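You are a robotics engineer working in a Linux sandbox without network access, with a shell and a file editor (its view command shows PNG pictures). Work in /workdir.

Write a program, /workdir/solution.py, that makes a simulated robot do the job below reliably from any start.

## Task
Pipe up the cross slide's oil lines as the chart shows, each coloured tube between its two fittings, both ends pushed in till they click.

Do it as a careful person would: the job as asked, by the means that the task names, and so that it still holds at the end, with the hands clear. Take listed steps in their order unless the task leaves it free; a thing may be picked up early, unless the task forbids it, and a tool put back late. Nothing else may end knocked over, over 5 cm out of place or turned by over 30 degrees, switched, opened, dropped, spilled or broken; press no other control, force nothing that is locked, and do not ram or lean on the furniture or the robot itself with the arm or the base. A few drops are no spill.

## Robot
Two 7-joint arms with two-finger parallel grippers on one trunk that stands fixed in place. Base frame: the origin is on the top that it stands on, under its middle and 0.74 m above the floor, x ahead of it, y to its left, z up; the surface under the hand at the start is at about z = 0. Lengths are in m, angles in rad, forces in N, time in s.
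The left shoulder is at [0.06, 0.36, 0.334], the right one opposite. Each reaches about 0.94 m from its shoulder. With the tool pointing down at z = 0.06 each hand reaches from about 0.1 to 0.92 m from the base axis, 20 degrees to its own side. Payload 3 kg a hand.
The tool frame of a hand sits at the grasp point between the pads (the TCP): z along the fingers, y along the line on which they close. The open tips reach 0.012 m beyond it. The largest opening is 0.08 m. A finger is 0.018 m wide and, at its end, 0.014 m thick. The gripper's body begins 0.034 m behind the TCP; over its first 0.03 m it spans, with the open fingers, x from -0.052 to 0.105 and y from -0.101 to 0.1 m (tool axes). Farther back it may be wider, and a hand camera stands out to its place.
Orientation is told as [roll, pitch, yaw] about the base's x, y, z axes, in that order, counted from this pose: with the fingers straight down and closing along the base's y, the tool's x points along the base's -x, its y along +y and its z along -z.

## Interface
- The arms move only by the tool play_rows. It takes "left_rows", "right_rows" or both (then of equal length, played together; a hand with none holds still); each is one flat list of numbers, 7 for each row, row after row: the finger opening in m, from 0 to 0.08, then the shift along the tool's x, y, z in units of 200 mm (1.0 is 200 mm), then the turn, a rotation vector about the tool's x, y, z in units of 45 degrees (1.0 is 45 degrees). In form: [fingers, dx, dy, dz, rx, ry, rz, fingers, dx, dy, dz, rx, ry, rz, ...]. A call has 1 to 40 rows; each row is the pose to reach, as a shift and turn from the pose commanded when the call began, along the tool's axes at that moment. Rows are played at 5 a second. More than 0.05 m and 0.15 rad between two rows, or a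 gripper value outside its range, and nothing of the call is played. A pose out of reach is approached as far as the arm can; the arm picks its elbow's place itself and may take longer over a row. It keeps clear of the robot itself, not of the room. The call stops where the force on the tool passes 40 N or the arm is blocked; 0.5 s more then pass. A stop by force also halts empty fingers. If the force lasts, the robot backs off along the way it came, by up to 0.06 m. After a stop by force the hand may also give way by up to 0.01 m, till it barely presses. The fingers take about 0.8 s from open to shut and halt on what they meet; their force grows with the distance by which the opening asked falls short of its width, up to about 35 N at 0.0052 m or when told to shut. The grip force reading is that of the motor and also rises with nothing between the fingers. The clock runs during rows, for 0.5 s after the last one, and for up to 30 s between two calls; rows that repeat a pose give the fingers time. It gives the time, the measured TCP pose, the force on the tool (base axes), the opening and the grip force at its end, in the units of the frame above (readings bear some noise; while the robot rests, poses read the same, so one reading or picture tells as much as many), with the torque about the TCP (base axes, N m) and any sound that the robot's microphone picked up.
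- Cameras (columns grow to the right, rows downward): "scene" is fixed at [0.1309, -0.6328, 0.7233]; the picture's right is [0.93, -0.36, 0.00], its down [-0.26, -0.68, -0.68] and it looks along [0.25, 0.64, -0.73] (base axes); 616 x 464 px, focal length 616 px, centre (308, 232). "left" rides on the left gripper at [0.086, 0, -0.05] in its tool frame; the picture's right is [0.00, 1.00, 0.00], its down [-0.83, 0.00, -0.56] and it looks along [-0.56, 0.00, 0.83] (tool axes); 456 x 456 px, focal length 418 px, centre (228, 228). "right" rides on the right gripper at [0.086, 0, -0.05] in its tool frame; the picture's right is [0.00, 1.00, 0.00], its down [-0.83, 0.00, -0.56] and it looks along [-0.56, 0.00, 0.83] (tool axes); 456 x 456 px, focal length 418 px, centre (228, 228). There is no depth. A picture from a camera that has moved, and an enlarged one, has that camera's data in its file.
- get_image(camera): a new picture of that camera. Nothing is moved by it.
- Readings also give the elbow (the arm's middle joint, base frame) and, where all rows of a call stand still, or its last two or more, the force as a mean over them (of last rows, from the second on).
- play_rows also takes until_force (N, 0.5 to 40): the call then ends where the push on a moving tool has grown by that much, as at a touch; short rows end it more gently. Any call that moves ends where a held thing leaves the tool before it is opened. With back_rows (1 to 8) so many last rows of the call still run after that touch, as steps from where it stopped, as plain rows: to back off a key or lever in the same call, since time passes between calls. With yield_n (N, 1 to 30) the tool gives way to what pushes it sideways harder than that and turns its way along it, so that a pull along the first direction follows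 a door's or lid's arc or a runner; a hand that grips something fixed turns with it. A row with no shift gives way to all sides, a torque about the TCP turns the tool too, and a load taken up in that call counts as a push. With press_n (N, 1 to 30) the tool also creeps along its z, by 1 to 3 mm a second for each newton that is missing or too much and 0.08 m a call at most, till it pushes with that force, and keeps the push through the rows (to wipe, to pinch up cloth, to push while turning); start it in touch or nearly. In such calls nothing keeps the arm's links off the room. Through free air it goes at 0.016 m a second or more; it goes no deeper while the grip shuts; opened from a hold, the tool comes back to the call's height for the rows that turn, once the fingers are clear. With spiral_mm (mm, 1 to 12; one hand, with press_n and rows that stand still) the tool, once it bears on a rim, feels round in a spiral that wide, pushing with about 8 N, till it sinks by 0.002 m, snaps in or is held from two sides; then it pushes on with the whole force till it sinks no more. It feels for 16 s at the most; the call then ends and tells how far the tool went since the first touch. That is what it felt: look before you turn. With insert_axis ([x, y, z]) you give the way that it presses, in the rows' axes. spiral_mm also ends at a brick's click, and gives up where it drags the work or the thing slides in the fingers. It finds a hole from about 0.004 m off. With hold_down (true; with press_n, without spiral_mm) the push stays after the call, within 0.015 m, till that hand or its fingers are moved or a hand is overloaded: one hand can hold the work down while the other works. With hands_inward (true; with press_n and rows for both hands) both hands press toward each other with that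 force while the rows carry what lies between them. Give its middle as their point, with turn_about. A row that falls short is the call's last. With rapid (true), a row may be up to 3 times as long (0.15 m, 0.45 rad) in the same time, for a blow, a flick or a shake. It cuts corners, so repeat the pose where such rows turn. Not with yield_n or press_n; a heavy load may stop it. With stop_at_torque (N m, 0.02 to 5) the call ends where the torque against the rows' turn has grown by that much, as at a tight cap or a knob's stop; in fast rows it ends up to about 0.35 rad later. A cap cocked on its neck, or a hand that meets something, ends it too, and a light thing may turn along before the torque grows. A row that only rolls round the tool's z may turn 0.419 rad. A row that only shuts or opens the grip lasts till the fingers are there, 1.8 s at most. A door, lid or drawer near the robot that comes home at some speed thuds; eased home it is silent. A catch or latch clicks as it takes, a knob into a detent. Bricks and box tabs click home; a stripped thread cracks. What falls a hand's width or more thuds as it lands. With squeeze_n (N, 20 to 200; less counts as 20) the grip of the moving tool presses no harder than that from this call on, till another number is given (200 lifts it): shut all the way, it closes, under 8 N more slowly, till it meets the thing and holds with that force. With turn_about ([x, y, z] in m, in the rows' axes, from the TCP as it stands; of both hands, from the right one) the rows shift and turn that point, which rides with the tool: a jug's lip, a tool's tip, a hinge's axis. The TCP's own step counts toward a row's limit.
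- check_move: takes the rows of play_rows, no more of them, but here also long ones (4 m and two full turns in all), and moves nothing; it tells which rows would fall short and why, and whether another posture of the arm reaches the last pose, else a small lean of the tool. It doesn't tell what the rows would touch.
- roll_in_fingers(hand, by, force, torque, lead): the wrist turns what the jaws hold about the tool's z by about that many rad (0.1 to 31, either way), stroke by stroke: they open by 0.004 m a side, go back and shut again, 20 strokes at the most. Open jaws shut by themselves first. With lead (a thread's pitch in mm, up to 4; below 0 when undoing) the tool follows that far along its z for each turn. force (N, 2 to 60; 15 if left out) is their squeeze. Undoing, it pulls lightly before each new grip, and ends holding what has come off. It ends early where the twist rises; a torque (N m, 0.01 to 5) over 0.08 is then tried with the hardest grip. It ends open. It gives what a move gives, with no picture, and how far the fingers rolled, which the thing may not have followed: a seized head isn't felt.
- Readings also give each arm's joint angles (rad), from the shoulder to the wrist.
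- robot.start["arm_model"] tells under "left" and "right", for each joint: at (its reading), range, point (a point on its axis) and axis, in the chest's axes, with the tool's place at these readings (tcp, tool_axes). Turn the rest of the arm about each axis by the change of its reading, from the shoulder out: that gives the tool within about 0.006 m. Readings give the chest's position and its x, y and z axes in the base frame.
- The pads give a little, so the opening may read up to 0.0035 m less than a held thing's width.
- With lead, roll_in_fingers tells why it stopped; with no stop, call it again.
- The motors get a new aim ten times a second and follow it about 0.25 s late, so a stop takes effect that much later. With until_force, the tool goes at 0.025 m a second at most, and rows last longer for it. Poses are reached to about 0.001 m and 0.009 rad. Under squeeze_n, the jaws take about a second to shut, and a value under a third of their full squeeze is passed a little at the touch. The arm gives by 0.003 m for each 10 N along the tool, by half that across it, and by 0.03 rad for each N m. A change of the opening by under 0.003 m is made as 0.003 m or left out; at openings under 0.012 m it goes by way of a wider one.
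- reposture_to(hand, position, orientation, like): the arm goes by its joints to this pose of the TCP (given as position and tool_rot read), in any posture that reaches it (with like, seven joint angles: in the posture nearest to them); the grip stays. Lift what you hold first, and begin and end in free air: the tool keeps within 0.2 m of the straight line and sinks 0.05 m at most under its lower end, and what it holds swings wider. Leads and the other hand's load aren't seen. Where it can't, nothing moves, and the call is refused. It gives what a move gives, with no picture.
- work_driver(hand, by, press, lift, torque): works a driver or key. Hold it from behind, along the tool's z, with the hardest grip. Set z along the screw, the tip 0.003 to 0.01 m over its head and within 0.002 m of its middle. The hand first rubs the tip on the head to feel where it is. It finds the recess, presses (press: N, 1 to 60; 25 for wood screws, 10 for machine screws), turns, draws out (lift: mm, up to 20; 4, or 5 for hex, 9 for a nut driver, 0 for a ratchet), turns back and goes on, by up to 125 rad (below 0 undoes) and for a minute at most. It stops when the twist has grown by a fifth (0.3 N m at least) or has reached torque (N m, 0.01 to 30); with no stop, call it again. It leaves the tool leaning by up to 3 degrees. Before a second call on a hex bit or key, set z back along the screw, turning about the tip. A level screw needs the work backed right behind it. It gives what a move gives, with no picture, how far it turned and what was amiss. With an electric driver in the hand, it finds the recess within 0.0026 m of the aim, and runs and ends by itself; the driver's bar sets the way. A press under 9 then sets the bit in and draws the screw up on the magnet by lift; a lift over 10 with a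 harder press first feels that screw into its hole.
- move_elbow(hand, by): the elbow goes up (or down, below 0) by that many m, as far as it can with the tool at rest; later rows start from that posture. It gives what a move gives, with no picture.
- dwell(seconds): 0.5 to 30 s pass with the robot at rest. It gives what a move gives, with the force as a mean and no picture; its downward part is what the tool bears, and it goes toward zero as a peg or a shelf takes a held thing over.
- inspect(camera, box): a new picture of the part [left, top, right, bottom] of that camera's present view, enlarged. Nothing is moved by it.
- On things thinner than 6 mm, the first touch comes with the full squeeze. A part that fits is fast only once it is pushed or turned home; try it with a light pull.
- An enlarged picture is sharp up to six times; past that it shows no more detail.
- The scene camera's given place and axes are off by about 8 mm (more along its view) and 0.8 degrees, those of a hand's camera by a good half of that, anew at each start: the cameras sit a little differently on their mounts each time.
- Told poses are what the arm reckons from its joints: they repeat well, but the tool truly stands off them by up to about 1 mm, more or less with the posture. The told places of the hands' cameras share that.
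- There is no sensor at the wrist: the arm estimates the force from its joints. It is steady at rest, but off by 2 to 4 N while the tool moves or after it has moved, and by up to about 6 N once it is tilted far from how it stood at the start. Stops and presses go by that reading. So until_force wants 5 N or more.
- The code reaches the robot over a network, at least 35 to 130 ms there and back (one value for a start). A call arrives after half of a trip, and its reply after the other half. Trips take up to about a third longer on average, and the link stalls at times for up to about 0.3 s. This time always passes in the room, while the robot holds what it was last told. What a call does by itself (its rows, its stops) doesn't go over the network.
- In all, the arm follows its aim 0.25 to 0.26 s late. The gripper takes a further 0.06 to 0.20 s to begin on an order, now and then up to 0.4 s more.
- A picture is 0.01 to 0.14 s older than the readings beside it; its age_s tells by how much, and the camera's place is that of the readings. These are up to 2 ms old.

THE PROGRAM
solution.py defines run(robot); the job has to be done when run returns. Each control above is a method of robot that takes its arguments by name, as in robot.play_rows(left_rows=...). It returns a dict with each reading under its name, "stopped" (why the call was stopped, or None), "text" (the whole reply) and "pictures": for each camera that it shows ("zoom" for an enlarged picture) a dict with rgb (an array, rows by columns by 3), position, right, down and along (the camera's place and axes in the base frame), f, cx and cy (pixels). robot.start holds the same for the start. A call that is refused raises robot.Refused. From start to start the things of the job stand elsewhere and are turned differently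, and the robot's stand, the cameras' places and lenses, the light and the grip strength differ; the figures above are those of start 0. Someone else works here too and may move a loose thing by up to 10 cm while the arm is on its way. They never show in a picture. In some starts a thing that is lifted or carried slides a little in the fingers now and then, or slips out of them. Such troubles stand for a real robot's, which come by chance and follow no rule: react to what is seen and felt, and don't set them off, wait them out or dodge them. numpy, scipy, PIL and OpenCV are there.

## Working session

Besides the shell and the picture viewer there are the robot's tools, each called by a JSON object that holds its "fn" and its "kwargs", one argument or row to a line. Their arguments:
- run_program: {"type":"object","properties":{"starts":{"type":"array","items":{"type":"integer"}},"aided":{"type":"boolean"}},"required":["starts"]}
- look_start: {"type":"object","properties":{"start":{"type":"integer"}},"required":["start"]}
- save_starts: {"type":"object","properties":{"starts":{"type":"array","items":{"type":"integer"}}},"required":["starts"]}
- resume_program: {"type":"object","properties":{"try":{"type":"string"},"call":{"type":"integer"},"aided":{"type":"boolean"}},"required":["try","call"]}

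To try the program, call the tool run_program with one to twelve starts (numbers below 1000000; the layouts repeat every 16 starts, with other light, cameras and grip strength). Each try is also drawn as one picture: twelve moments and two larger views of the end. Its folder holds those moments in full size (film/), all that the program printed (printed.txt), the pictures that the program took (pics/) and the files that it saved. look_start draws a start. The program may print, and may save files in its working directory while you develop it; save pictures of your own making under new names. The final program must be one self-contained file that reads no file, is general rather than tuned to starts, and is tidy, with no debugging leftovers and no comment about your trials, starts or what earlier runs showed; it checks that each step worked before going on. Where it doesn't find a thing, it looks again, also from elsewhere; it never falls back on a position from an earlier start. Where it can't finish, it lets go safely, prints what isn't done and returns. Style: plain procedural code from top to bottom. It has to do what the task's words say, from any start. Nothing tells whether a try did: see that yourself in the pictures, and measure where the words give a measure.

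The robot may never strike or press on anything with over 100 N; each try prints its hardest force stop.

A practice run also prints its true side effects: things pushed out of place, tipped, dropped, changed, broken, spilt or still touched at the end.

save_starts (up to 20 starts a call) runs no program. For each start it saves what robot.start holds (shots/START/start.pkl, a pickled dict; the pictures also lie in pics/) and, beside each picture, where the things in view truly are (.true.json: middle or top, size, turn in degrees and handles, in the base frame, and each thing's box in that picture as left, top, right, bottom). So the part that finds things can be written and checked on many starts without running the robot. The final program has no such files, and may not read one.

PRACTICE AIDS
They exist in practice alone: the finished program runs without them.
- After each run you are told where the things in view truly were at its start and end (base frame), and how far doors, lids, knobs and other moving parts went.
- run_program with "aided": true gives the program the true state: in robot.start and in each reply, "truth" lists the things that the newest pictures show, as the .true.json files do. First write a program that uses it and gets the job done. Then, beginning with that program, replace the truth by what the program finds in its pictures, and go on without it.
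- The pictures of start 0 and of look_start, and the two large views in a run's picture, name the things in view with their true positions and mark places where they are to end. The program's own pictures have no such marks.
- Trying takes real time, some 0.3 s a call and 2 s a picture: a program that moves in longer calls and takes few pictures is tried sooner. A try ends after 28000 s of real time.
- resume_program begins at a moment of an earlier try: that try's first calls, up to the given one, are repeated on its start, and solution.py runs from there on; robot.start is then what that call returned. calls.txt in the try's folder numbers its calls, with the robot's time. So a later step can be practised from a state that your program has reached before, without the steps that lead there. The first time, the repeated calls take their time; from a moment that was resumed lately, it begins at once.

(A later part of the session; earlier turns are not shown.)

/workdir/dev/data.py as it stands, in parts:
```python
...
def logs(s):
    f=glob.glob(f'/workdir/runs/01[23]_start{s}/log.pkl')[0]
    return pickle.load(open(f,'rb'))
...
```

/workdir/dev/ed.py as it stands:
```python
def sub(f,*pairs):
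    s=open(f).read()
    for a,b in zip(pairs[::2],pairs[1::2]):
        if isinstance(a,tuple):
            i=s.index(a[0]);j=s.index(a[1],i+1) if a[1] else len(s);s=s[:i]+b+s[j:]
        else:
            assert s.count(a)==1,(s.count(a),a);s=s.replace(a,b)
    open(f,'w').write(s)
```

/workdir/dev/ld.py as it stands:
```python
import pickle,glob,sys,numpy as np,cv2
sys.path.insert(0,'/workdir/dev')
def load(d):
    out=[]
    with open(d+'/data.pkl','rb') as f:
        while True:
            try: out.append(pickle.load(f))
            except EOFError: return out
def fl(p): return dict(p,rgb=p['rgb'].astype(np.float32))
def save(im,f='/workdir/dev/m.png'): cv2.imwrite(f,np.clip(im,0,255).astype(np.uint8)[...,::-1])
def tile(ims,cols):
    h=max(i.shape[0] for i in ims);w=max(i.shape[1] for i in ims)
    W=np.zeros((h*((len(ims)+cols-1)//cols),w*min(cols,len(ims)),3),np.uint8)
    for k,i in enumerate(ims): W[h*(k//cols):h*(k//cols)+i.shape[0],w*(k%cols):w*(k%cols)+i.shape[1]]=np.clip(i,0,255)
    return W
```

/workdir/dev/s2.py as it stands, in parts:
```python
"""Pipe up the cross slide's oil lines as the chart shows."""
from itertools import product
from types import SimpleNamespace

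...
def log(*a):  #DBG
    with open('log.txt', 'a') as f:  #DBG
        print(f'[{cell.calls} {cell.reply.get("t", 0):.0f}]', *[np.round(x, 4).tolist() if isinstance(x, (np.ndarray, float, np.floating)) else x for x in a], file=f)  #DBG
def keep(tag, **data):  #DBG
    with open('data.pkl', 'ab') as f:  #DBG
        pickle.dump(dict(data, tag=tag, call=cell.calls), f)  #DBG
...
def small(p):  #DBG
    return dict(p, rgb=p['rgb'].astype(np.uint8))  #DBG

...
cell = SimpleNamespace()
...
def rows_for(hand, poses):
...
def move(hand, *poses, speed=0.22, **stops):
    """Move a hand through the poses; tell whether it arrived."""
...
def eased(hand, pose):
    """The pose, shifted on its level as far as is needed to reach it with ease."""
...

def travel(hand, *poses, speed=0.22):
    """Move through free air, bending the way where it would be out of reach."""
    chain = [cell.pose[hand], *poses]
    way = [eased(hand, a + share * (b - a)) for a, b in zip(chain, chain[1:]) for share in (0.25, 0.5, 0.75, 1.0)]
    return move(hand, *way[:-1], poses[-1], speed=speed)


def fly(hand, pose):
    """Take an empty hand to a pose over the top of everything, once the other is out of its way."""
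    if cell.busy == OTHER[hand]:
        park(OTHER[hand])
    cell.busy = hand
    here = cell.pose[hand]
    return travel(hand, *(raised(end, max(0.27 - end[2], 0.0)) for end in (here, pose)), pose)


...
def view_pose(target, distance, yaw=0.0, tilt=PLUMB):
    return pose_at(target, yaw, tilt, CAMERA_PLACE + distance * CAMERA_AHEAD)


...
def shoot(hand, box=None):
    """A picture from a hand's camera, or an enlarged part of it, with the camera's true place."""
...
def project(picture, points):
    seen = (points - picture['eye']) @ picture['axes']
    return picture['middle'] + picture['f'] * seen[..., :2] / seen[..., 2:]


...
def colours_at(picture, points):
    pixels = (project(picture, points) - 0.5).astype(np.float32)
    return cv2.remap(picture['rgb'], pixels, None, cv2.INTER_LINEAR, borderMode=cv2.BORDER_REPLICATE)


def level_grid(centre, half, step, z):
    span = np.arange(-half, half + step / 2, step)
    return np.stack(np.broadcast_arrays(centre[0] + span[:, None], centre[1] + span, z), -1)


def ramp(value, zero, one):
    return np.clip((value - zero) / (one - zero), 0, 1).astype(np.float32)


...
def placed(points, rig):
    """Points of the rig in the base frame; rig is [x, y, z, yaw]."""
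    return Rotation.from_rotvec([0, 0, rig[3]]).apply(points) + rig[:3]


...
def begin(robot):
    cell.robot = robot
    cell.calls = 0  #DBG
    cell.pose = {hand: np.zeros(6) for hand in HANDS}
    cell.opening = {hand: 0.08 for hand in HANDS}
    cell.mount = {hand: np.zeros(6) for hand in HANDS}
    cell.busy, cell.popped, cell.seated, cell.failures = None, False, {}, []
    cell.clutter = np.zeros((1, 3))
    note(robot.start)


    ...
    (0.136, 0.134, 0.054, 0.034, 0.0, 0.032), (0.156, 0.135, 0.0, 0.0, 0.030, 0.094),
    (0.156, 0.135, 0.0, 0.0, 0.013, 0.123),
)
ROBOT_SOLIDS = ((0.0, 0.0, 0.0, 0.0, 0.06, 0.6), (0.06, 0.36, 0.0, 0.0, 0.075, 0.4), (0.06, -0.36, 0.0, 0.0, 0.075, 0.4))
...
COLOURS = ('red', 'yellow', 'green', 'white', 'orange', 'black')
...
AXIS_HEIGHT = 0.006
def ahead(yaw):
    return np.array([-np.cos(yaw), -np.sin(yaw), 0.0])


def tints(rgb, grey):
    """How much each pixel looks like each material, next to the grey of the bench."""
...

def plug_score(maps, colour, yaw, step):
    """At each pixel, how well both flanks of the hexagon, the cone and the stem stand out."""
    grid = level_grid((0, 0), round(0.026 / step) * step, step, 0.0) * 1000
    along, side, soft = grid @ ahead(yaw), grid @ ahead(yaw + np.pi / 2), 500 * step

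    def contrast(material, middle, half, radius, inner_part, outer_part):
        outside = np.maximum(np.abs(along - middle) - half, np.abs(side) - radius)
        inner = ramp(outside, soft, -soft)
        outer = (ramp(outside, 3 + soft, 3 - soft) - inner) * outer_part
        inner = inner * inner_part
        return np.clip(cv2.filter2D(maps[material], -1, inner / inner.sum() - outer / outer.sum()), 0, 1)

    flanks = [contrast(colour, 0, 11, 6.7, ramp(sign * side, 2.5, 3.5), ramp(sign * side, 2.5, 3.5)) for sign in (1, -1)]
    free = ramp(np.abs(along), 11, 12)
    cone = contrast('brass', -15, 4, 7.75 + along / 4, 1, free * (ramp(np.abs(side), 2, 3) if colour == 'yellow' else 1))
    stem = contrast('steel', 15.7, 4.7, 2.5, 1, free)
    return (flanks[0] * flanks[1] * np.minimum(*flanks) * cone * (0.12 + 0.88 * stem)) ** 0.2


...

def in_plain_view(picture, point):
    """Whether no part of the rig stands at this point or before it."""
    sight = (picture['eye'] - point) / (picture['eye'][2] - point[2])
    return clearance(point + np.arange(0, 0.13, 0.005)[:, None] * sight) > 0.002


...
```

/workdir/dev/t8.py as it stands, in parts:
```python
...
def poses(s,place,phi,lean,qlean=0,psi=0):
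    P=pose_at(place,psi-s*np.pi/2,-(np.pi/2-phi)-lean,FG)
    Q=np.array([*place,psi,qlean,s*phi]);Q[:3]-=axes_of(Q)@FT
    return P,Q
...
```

{"fn": "run_program", "kwargs": {
  "starts": [1],
  "aided": true
}}

```text
start 1: the program ran to its end; ended at 23 s after 220 calls; force stops 0; side effects: none; picture: runs/020_start1/film.png
truly, at the start (base frame, m): red oil tube middle [0.299, -0.317, 0.003]; red tube end middle [0.229, -0.233, 0.006], turned -127.0 degrees; red tube end middle [0.199, -0.272, 0.006], turned -127.0 degrees; yellow oil tube middle [0.398, 0.352, 0.004]; yellow tube end middle [0.306, 0.29, 0.006], turned -46.0 degrees; yellow tube end middle [0.347, 0.256, 0.006], turned -43.0 degrees; green oil tube middle [0.508, -0.331, 0.003]; green tube end middle [0.405, -0.368, 0.006], turned -57.0 degrees; green tube end middle [0.432, -0.41, 0.006], turned -57.0 degrees; white oil tube middle [0.284, 0.483, 0.003]; white tube end middle [0.175, 0.475, 0.006], turned -73.0 degrees; white tube end middle [0.19, 0.427, 0.006], turned -73.0 degrees; orange oil tube middle [0.431, 0.377, 0.004]; orange tube end middle [0.323, 0.4, 0.006], turned -89.0 degrees; orange tube end middle [0.325, 0.351, 0.006], turned -87.0 degrees; black oil tube middle [0.312, -0.125, 0.003]
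truly, at the end (base frame, m): red oil tube middle [0.299, -0.317, 0.003]; red tube end middle [0.229, -0.233, 0.006], turned -127.0 degrees; red tube end middle [0.199, -0.272, 0.006], turned -127.0 degrees; yellow oil tube middle [0.398, 0.352, 0.004]; yellow tube end middle [0.306, 0.29, 0.006], turned -46.0 degrees; yellow tube end middle [0.347, 0.256, 0.006], turned -43.0 degrees; green oil tube middle [0.508, -0.331, 0.003]; green tube end middle [0.405, -0.368, 0.006], turned -57.0 degrees; green tube end middle [0.432, -0.41, 0.006], turned -57.0 degrees; white oil tube middle [0.284, 0.483, 0.003]; white tube end middle [0.19, 0.427, 0.006], turned -73.0 degrees; orange oil tube middle [0.431, 0.377, 0.004]; orange tube end middle [0.323, 0.4, 0.006], turned -89.0 degrees; orange tube end middle [0.325, 0.351, 0.006], turned -87.0 degrees; black oil tube middle [0.312, -0.125, 0.003]; black tube end middle [0.2, -0.138, 0.006], turned -59.0 degrees
centre': [0.508, -0.331, 0.003], 'corners': [[0.556, -0.277, 0.002], [0.42, -0.358, 0.006], [0.447, -0.4, 0.006], [0.575, -0.306, 0.002]], 'top_z': 0.006}, {'name': 'green tube end', 'centre': [0.405, -0.368, 0.006], 'size': [0.014, 0.012, 0.04], 'yaw': -57.0, 'tilt': 90, 'foot_top_z': [0.0, 0.012]}, {'name': 'green tube end', 'centre': [0.432, -0.41, 0.006], 'size': [0.014, 0.012, 0.04], 'yaw': -57.0, 'tilt': 90, 'foot_top_z': [0.0, 0.012]}, {'name': 'white oil tube', 'centre': [0.284, 0.483, 0.003], 'corners': [[0.345, 0.523, 0.002], [0.192, 0.48, 0.006], [0.207, 0.433, 0.006], [0.356, 0.49, 0.002]], 'top_z': 0.006}, {'name': 'white tube end', 'centre': [0.175, 0.475, 0.006], 'size': [0.014, 0.012, 0.04], 'yaw': -73.0, 'tilt': 90, 'foot_top_z': [0.0, 0.012]}, {'name': 'white tube end', 'centre': [0.19, 0.427, 0.006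], 'size': [0.014, 0.012, 0.04], 'yaw': -73.0, 'tilt': 90, 'foot_top_z': [0.0, 0.012]}, {'name': 'orange oil tube', 'centre': [0.431, 0.377, 0.004], 'corners': [[0.499, 0.396, 0.002], [0.342, 0.4, 0.006], [0.344, 0.353, 0.007], [0.499, 0.359, 0.003]], 'top_z': 0.007}, {'name': 'orange tube end', 'centre': [0.323, 0.4, 0.006], 'size': [0.014, 0.012, 0.04], 'yaw': -89.0, 'tilt': 90, 'foot_top_z': [0.0, 0.012]}, {'name': 'orange tube end', 'centre': [0.325, 0.351, 0.006], 'size': [0.014, 0.012, 0.04], 'yaw': -87.0, 'tilt': 89, 'foot_top_z': [0.0, 0.013]}, {'name': 'black oil tube', 'centre': [0.312, -0.125, 0.003], 'corners': [[0.378, -0.092, 0.002], [0.216, -0.129, 0.006], [0.241, -0.172, 0.006], [0.386, -0.122, 0.002]], 'top_z': 0.006}], 'pictures': {}}
left hand would fall short: row 6, 7, 8 (row 6: joint 4 at its end (1 is at the shoulder); short by 0.009 m and 0.0 rad; no clear posture reaches the last pose from here)
1.205512523651123
0.21 0.37 give . . . . . . . . . . . . 
0.21 0.37 take . . . . . . . . . . . . 
0.21 0.37 lean . . . . . . . . . X X X 
0.21 0.43 give . . . . . . . . . . . . 
0.21 0.43 take . . . . . . . . . . . . 
0.21 0.43 lean . . . . . . . . . . . . 
0.21 0.49 give . . . . . . . . . . . . 
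0.21 0.49 take . . . . . . . . . . . . 
0.21 0.49 lean . . . . . . . . . . . . 
0.26 0.37 give . . . . . . . . . . . . 
0.26 0.37 take . . . . . . . . . . . . 
0.26 0.37 lean . . . . . . . . . X X . 
0.26 0.43 give . . . . . . . . . . . . 
0.26 0.43 take . . . . . . . . . . . . 
0.26 0.43 lean . . . . . . . . . . . . 
0.26 0.49 give . . . . . . . . . . . . 
0.26 0.49 take . . . . . . . . . . . . 
0.26 0.49 lean . . . . . . . . . . . .
```

```bash
cd /workdir/runs; grep -h "fingers 0.0 0.00" 019*/log.txt | cut -c1-80; cd ../dev; python - <<'E'
from ld import *
import collections
for r in ('012_start0','013_start9','014_start16'):
    print(r,collections.Counter(e['tag'] for e in load('/workdir/runs/'+r)))
ims=[]
for s in range(16):
    st=pickle.load(open(f'/workdir/shots/{s}/start.pkl','rb'));ims.append(cv2.resize(st['pictures']['scene']['rgb'],(385,290),interpolation=cv2.INTER_AREA))
save(tile(ims,4))
E
```

```text
[204 478] left fingers 0.0 0.0026 35.0 [-3.0, 0.0, -0.2]
[351 835] left fingers 0.0 0.0055 30.2 [1.2, 1.2, 0.9]
[223 498] right fingers 0.0 0.0027 39.4 [0.5, -1.6, 1.9]
[382 870] left fingers 0.0 0.0018 39.6 [-0.8, 1.9, 5.0]
[247 578] left fingers 0.0 0.0023 32.8 [0.9, -1.0, 1.6]Traceback (most recent call last):
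  File "<stdin>", line 4, in <module>
  File "/workdir/dev/ld.py", line 5, in load
    with open(d+'/data.pkl','rb') as f:
         ~~~~^^^^^^^^^^^^^^^^^^^^
FileNotFoundError: [Errno 2] No such file or directory: '/workdir/runs/012_start0/data.pkl'
```

View /workdir/dev/m.png

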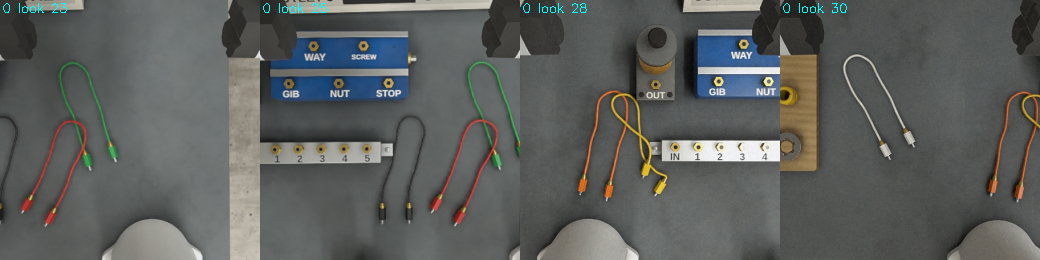

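```bash
cd /workdir/dev; ls ../runs/012_start0 ../runs/012_start0/pics | tr '\n' ' '; cat data.py | head -30; python - <<'E'
from ld import *
ims=[]
for s in range(16):
    st=pickle.load(open(f'/workdir/shots/{s}/start.pkl','rb'));ims.append(cv2.resize(st['pictures']['scene']['rgb'],(385,290),interpolation=cv2.INTER_AREA))
save(tile(ims,4))
E
```

```text
../runs/012_start0: calls.txt film film.png log.pkl pics printed.txt solution.py  ../runs/012_start0/pics: 000_left.json 000_left.png 000_right.json 000_right.png 000_scene.json 000_scene.png 003_left.json 003_left.png 007_right.json 007_right.png 009_right.json 009_right.png 011_right.json 011_right.png 014_right.json 014_right.png 016_right.json 016_right.png 019_right.json 019_right.png 023_left.json 023_left.png 025_left.json 025_left.png 028_left.json 028_left.png 030_left.json 030_left.png 033_left.json 033_left.png import pickle,glob,numpy as np,cv2
def logs(s):
    f=glob.glob(f'/workdir/runs/01[23]_start{s}/log.pkl')[0]
    return pickle.load(open(f,'rb'))
def ortho(pics,box=(0.10,0.62,-0.55,0.70),res=0.001,z=0.005):
    xs=np.arange(box[1],box[0],-res);ys=np.arange(box[3],box[2],-res)
    P=np.stack(np.broadcast_arrays(xs[:,None],ys[None,:],z),-1)
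    out=np.zeros(P.shape,np.uint8);best=np.full(P.shape[:2],1e9)
    for c in pics:
        d=P-np.array(c['position']);w=d@np.array(c['along'])
        u=c['cx']+c['f']*(d@np.array(c['right']))/w-.5;v=c['cy']+c['f']*(d@np.array(c['down']))/w-.5
        im=cv2.remap(c['rgb'],u.astype(np.float32),v.astype(np.float32),cv2.INTER_LINEAR)
        ok=(u>0)&(u<455)&(v>0)&(v<455)&~((v>350)&(abs(u-228)>140))
        sc=np.where(ok,abs(u-228),1e9);m=sc<best;out[m]=im[m];best[m]=sc[m]
    return out
if __name__=='__main__':
    for g in range(2):
        ims=[]
        for s in range(8*g,8*g+8):
            L=logs(s);im=ortho([e['pic'] for e in L if e['tag'] in('outer','inner','rig')],res=0.00135)
            cv2.putText(im,str(s),(5,25),0,1,(255,255,0),2);ims.append(im)
        W=np.vstack([np.hstack(ims[i:i+2]) for i in range(0,8,2)])
        cv2.imwrite(f'/workdir/dev/o{g}.png',W[...,::-1])
```

View /workdir/dev/m.png

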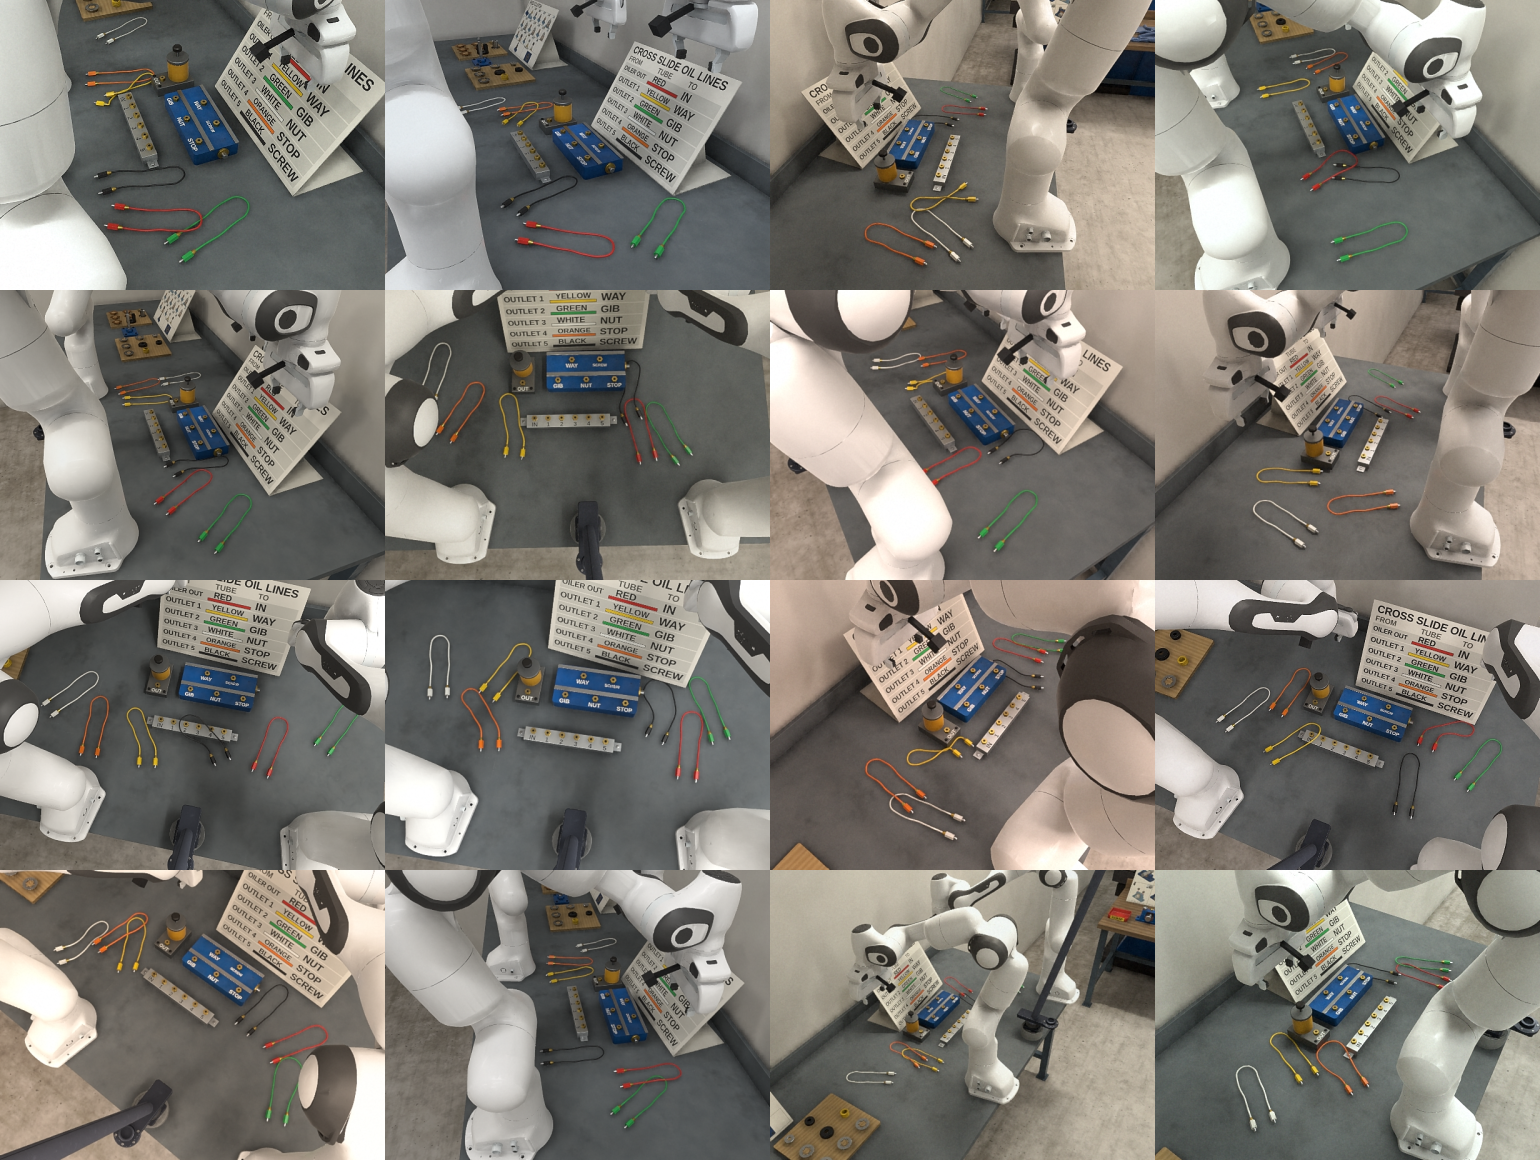

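```bash
cd /workdir/dev; python - <<'E'
from ld import *
from data import logs
print([e['tag'] for e in logs(0)])
ims=[]
for s in range(16):
    e=[e for e in logs(s) if e['tag']=='chart'][0]
    ims.append(cv2.resize(e['pic']['rgb'][::-1,::-1],(300,300),interpolation=cv2.INTER_AREA))
print(e.keys(),e['pic'].keys(),e['pic']['position'],e['pic']['along'])
save(tile(ims[:15],5))
E
```

```text
['outer', 'outer', 'inner', 'rig', 'c1', 'c2', 'c3', 'inner', 'rig', 'c1', 'c2', 'c3']Traceback (most recent call last):
  File "<stdin>", line 6, in <module>
IndexError: list index out of range
```

View /workdir/dev/m.png

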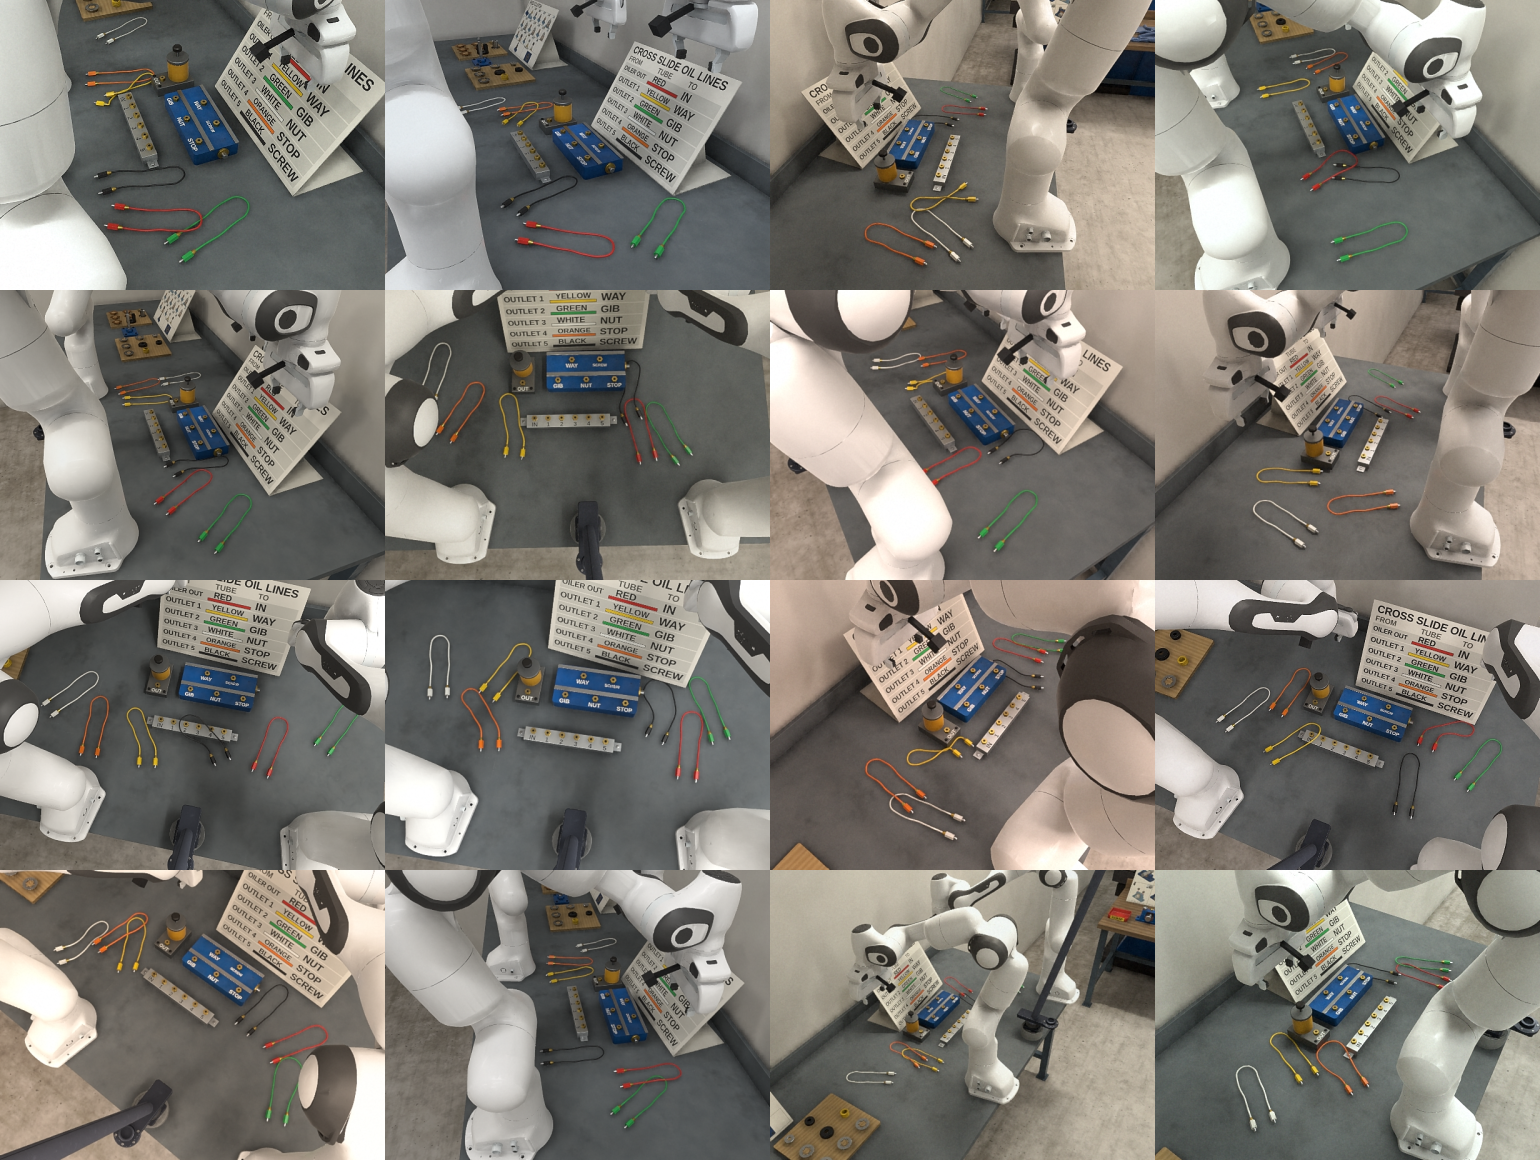

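```bash
cd /workdir/dev; python - <<'E'
from ld import *
import collections,glob
for f in sorted(glob.glob('/workdir/runs/*/data.pkl')):
    r=f[:-9];L=load(r);c=collections.Counter(e['tag'] for e in L)
    if 'chart' in c: print(r,c['chart'])
ims=[]
for f in sorted(glob.glob('/workdir/runs/01[456]*/data.pkl')):
    for e in load(f[:-9]):
        if e['tag']=='chart': ims.append(e['pic']['rgb'][::-1,::-1])
print(len(ims))
if ims: save(tile(ims[:3],3))
E
```

```text
/workdir/runs/014_start16 1
/workdir/runs/014_start24 1
2
```

View /workdir/dev/m.png

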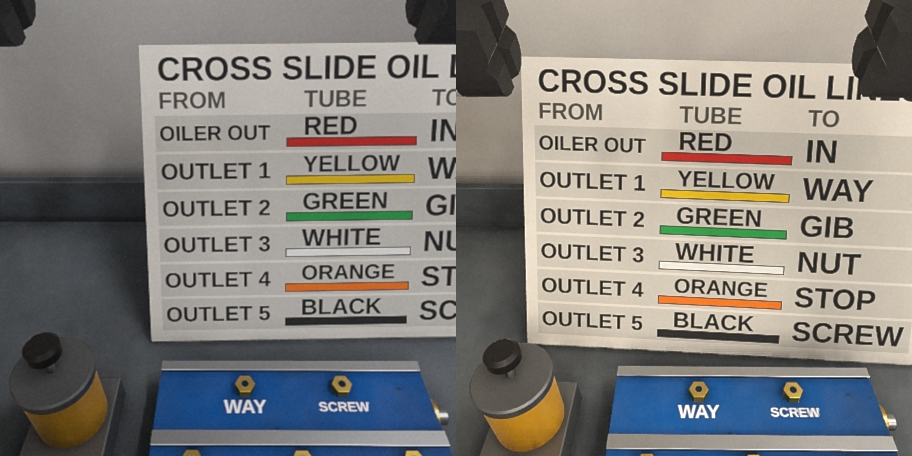

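```bash
cd /workdir/dev; python - <<'E'
from ed import sub
sub('src.py',
'from itertools import product\n','from collections import namedtuple\nfrom itertools import product\n',
('def travel(hand','def fly('),'''def way_through(hand, poses):
    """The way along a chain of poses, bent where it would be out of reach."""
    chain, way = [cell.pose[hand], *poses], []
    for start, end in zip(chain, chain[1:]):
        count = 2 + int(np.linalg.norm((end - start) * [10, 10, 10, 2, 2, 2]))
        way += [eased(hand, start + (end - start) * step / count) for step in range(1, count + 1)]
    return way[:-1] + [poses[-1]]


def travel(hand, *poses, speed=0.22):
    return move(hand, *way_through(hand, poses), speed=speed)


def reachable(hand, poses):
    text = cell.robot.check_move(**rows_for(hand, poses[-40:]))['text']
    cell.calls += 1  #DBG
    if 'fall short' in text: log('UNREACHABLE', len(poses), text[:200])  #DBG
    return 'fall short' not in text


''',
"cell.busy, cell.popped, cell.seated, cell.failures = None, False, {}, []","cell.busy, cell.popped, cell.seated, cell.failures = None, False, {}, []",
)
sub('part2.py',
"    (0.156, 0.135, 0.0, 0.0, 0.013, 0.123),\n","    (0.156, 0.135, 0.0, 0.0, 0.013, 0.123), (0.15, 0.80, 0.25, 0.20, 0.0, 0.05),\n",
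('def plug_score(','def in_plain_view'),'''def contrast(tint, inner, outer):
    return np.clip(cv2.filter2D(tint, -1, inner / inner.sum() - outer / outer.sum()), 0, 1)


def plug_score(maps, colour, along, side, soft):
    """At each pixel, how well both flanks of the hexagon, the cone and the stem stand out."""
    def stands_out(material, middle, half, radius, inner_part, outer_part):
        outside = np.maximum(np.abs(along - middle) - half, np.abs(side) - radius)
        inner = ramp(outside, soft, -soft)
        return contrast(maps[material], inner * inner_part, (ramp(outside, 3 + soft, 3 - soft) - inner) * outer_part)

    flanks = [stands_out(colour, 0, 11, 6.7, ramp(sign * side, 2.5, 3.5), ramp(sign * side, 2.5, 3.5)) for sign in (1, -1)]
    free = ramp(np.abs(along), 11, 12)
    cone = stands_out('brass', -15, 4, 7.75 + along / 4, 1, free * (ramp(np.abs(side), 2, 3) if colour == 'yellow' else 1))
    stem = stands_out('steel', 15.7, 4.7, 2.5, 1, free)
    return (flanks[0] * flanks[1] * np.minimum(*flanks) * cone * (0.12 + 0.88 * stem)) ** 0.2


def tube_score(maps, colour, along, side, soft):
    """At each pixel, how well a straight stretch of tube stands out from both its sides."""
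    halves = [ramp(np.abs(along - middle), 9 + soft, 9 - soft) for middle in (-9, 9)]
    core, flanks = ramp(np.abs(side), 1.8 + soft, 1.8 - soft), [ramp(np.abs(side - middle), 2, 1) for middle in (-5.5, 5.5)]
    return np.sqrt(np.min([contrast(maps[colour], half * core, half * flank) for half in halves for flank in flanks], 0))


def finds_in(picture, colour, score, centre, half, step, yaws):
    """The plugs, or stretches of tube, of a colour that lie on the bench round a place, the best first."""
    grid = level_grid(centre, half, step, AXIS_HEIGHT)
    rgb, pixels = colours_at(picture, grid), project(picture, grid)
    shown = ((pixels > 0) & (pixels < picture['rgb'].shape[0])).all(-1)
    if not shown.any():
        return []
    rgb[~shown] = grey = np.median(rgb[shown], 0)
    maps = tints(rgb, grey)
    things = np.max([maps[name] for name in COLOURS], 0)
    stencil = level_grid((0, 0), round(0.026 / step) * step, step, 0.0) * 1000
    scores = np.array([score(maps, colour, stencil @ ahead(yaw), stencil @ ahead(yaw + np.pi / 2), 500 * step) for yaw in yaws])
    best = scores.max(0) * ndimage.minimum_filter(shown, int(0.024 / step), mode='constant')
    finds = []
    for i, j in np.argwhere((best == ndimage.maximum_filter(best, int(0.025 / step))) & (best > 0.33)):
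        point, yaw = grid[i, j], yaws[scores[:, i, j].argmax()]
        along, side = (grid - point) @ ahead(yaw), (grid - point) @ ahead(yaw + np.pi / 2)
        beside = (np.abs(along - 0.002) < 0.02) & (np.abs(np.abs(side) - 0.019) < 0.01)
        finds.append(SimpleNamespace(colour=colour, point=point, yaw=yaw, is_plug=score is plug_score,
                                     score=float(best[i, j]), clutter=float(things[beside].mean())))
    return sorted(finds, key=lambda find: -find.score)


''')
E
cat > chart.py <<'E'


# ---------------------------------------------------------------- the chart
# Each row names a source, shows a bar in the tube's colour and names the fitting that it goes to.
# Places on the chart are counted in lengths of a bar, from the right end of a bar.

SOURCES = ('OUT', '1', '2', '3', '4', '5')
TARGETS = ('IN', 'WAY', 'GIB', 'NUT', 'STOP', 'SCREW')
ROW_PITCH = 0.282


def bars_in(picture):
    """The pixels at the left and right ends of the chart's vivid bars, from the top down."""
    maps = tints(picture['rgb'], np.median(picture['rgb'][130:330, 130:330], (0, 1)))
    bars = []
    for colour in ('red', 'yellow', 'green', 'orange'):
        solid = ndimage.binary_opening(maps[colour] > 0.4, np.ones((3, 15)))
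        for outline in cv2.findContours(solid.astype(np.uint8), cv2.RETR_EXTERNAL, cv2.CHAIN_APPROX_NONE)[0]:
            box = cv2.minAreaRect(outline)
            if max(box[1]) > max(70, 9 * min(box[1])) and cv2.contourArea(outline) > 0.6 * np.prod(box[1]):
                corners = cv2.boxPoints(box)
                bars.append(corners[np.argsort(-corners[:, 0])].reshape(2, 2, 2).mean(1))
    return np.array(sorted(bars, key=lambda bar: -bar[0, 1]))


def glyphs(ink):
    """A word cut to its outline and brought to one size, and how wide it was for its height."""
    rows, columns = np.nonzero(ink > 0.5)
    word = ink[rows.min():rows.max() + 1, columns.min():columns.max() + 1].astype(np.float32)
    shape = cv2.GaussianBlur(cv2.resize(word, (60, 20), interpolation=cv2.INTER_AREA), (0, 0), 1.3)
    return (shape - shape.mean()) / np.linalg.norm(shape - shape.mean()), word.shape[1] / word.shape[0]


def likeness(ink, word):
    if (ink > 0.5).sum() < 30:
        return 0.0
    printed = cv2.putText(np.zeros((90, 400), np.uint8), word, (10, 70), cv2.FONT_HERSHEY_SIMPLEX, 2, 1, 7)
    (seen, seen_width), (known, known_width) = glyphs(ink), glyphs(printed)
    return (seen * known).sum() - 0.5 * abs(np.log(seen_width / known_width))


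def lines_in(picture, bars):
    """What the chart in this picture says: the two fittings of each colour; None if it is unclear."""
    pitch = ROW_PITCH * np.linalg.norm(bars[:, 0] - bars[:, 1], axis=1).mean()
    numbers = np.r_[0, np.cumsum(np.round(np.linalg.norm(np.diff(bars.mean(1), axis=0), axis=1) / pitch))]
    if numbers[-1] > 5 or len(set(numbers)) < len(numbers):
        return None
    places = np.array([(end, number * ROW_PITCH) for number in numbers for end in (-1.0, 0.0)])
    to_pixels = cv2.findHomography(places, bars.reshape(-1, 2))[0]

    def patch(row, left, right, top, bottom):
        grid = np.stack(np.meshgrid(np.arange(left, right, 0.005), row * ROW_PITCH + np.arange(top, bottom, 0.005)), -1)
        pixels = cv2.perspectiveTransform(grid, to_pixels).astype(np.float32)
        return cv2.remap(picture['rgb'], pixels, None, cv2.INTER_LINEAR, borderMode=cv2.BORDER_REPLICATE)

    def bar_tints(row):
        maps = tints(patch(row, -0.9, -0.1, -0.015, 0.015), np.median(patch(row, -1.09, -1.03, -0.15, 0.03), (0, 1)))
        return [np.clip(np.median(maps[colour]), 0, 1) for colour in COLOURS]

    def word_ink(row):
        light = patch(row, 0.05, 1.04, -0.195, 0.045).mean(2)
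        return ramp(light / np.percentile(light, 75), 0.8, 0.4)

    tables = {first: np.array([bar_tints(first + row) for row in range(6)]) for first in range(int(numbers[-1]) - 5, 1)}
    first = max(tables, key=lambda first: tables[first][linear_sum_assignment(-tables[first])].sum())
    colours = linear_sum_assignment(-tables[first])[1]
    matches = np.array([[likeness(word_ink(first + row), word) for word in TARGETS] for row in range(6)])
    rows, words = linear_sum_assignment(-matches)
    cell.chart_debug = (np.round(tables[first][rows, colours], 2), np.round(matches, 2), [word_ink(first + row) for row in range(6)])  #DBG
    if matches[rows, words].min() < 0.2:
        return None
    return {COLOURS[colour]: (source, TARGETS[word]) for colour, source, word in zip(colours, SOURCES, words)}


def read_chart():
    """Bring the chart to the middle of a picture and read it; None if that fails from every place."""
    for distance, aside in ((0.42, -0.06), (0.46, -0.16), (0.46, 0.06), (0.50, -0.06)):
        for _ in range(3):
            hand = cell.busy or 'right'
            fly(hand, eased(hand, view_pose(placed((0.30, aside, 0.13), cell.rig), distance, 0.0, -0.3)))
            picture = shoot(hand)
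            bars = bars_in(picture)
            keep('chart', pic=small(picture))  #DBG
            if len(bars) != 4:
                break
            off_middle = bars[:, 1, 0].mean() - 220
            if abs(off_middle) < 40:
                lines = lines_in(picture, bars)
                if lines:
                    return lines
                break
            aside += off_middle * distance / picture['f']
    return None
E
cat > t12.py <<'E'
from ld import *
import s2,glob
from s2 import *
import sys
for f in sorted(glob.glob('/workdir/runs/'+sys.argv[1]+'/data.pkl')):
    for e in load(f[:-9]):
        if e['tag']=='chart':
            p=fl(e['pic']);b=bars_in(p);print(f[14:-9],len(b),b[:,1,0].mean().round() if len(b) else '', np.round(np.linalg.norm(np.diff(b.mean(1),axis=0),axis=1)/np.linalg.norm(b[:,0]-b[:,1],axis=1).mean(),3) if len(b) else '')
            if len(b)==4:
                L=lines_in(p,b);m=cell.chart_debug[1];print('  ',L and [c+v[1] for c,v in L.items()]==['redIN','yellowWAY','greenGIB','whiteNUT','orangeSTOP','blackSCREW'],cell.chart_debug[0],np.diag(m),(np.diag(m)-(m-9*np.eye(6)).max(1)).round(2))
                save(np.vstack([np.repeat(i[...,None],3,2)*255 for i in cell.chart_debug[2]]))
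E
cat > build.sh <<'E'
#!/bin/bash
cd /workdir/dev; cat src.py part2.py chart.py part3.py ${1:-e5.py} > ../solution.py; cp ../solution.py s2.py; python -c "import s2"
E
./build.sh; python t12.py '014*'; python -c "import cv2;print(cv2.__version__)"
```

```text
014_start16 4 43.0 [0.3   0.292 0.561]
   None [1.   1.   1.   0.13 1.   1.  ] [-0.73 -0.41  0.   -0.37 -0.01  0.02] [-0.42 -0.41 -0.1  -0.2  -0.08  0.12]
014_start24 4 125.0 [0.298 0.289 0.557]
   True [1.  1.  1.  0.1 1.  1. ] [0.81 0.42 0.78 0.82 0.8  0.67] [1.   0.45 0.72 0.89 0.63 0.78]
4.12.0
```

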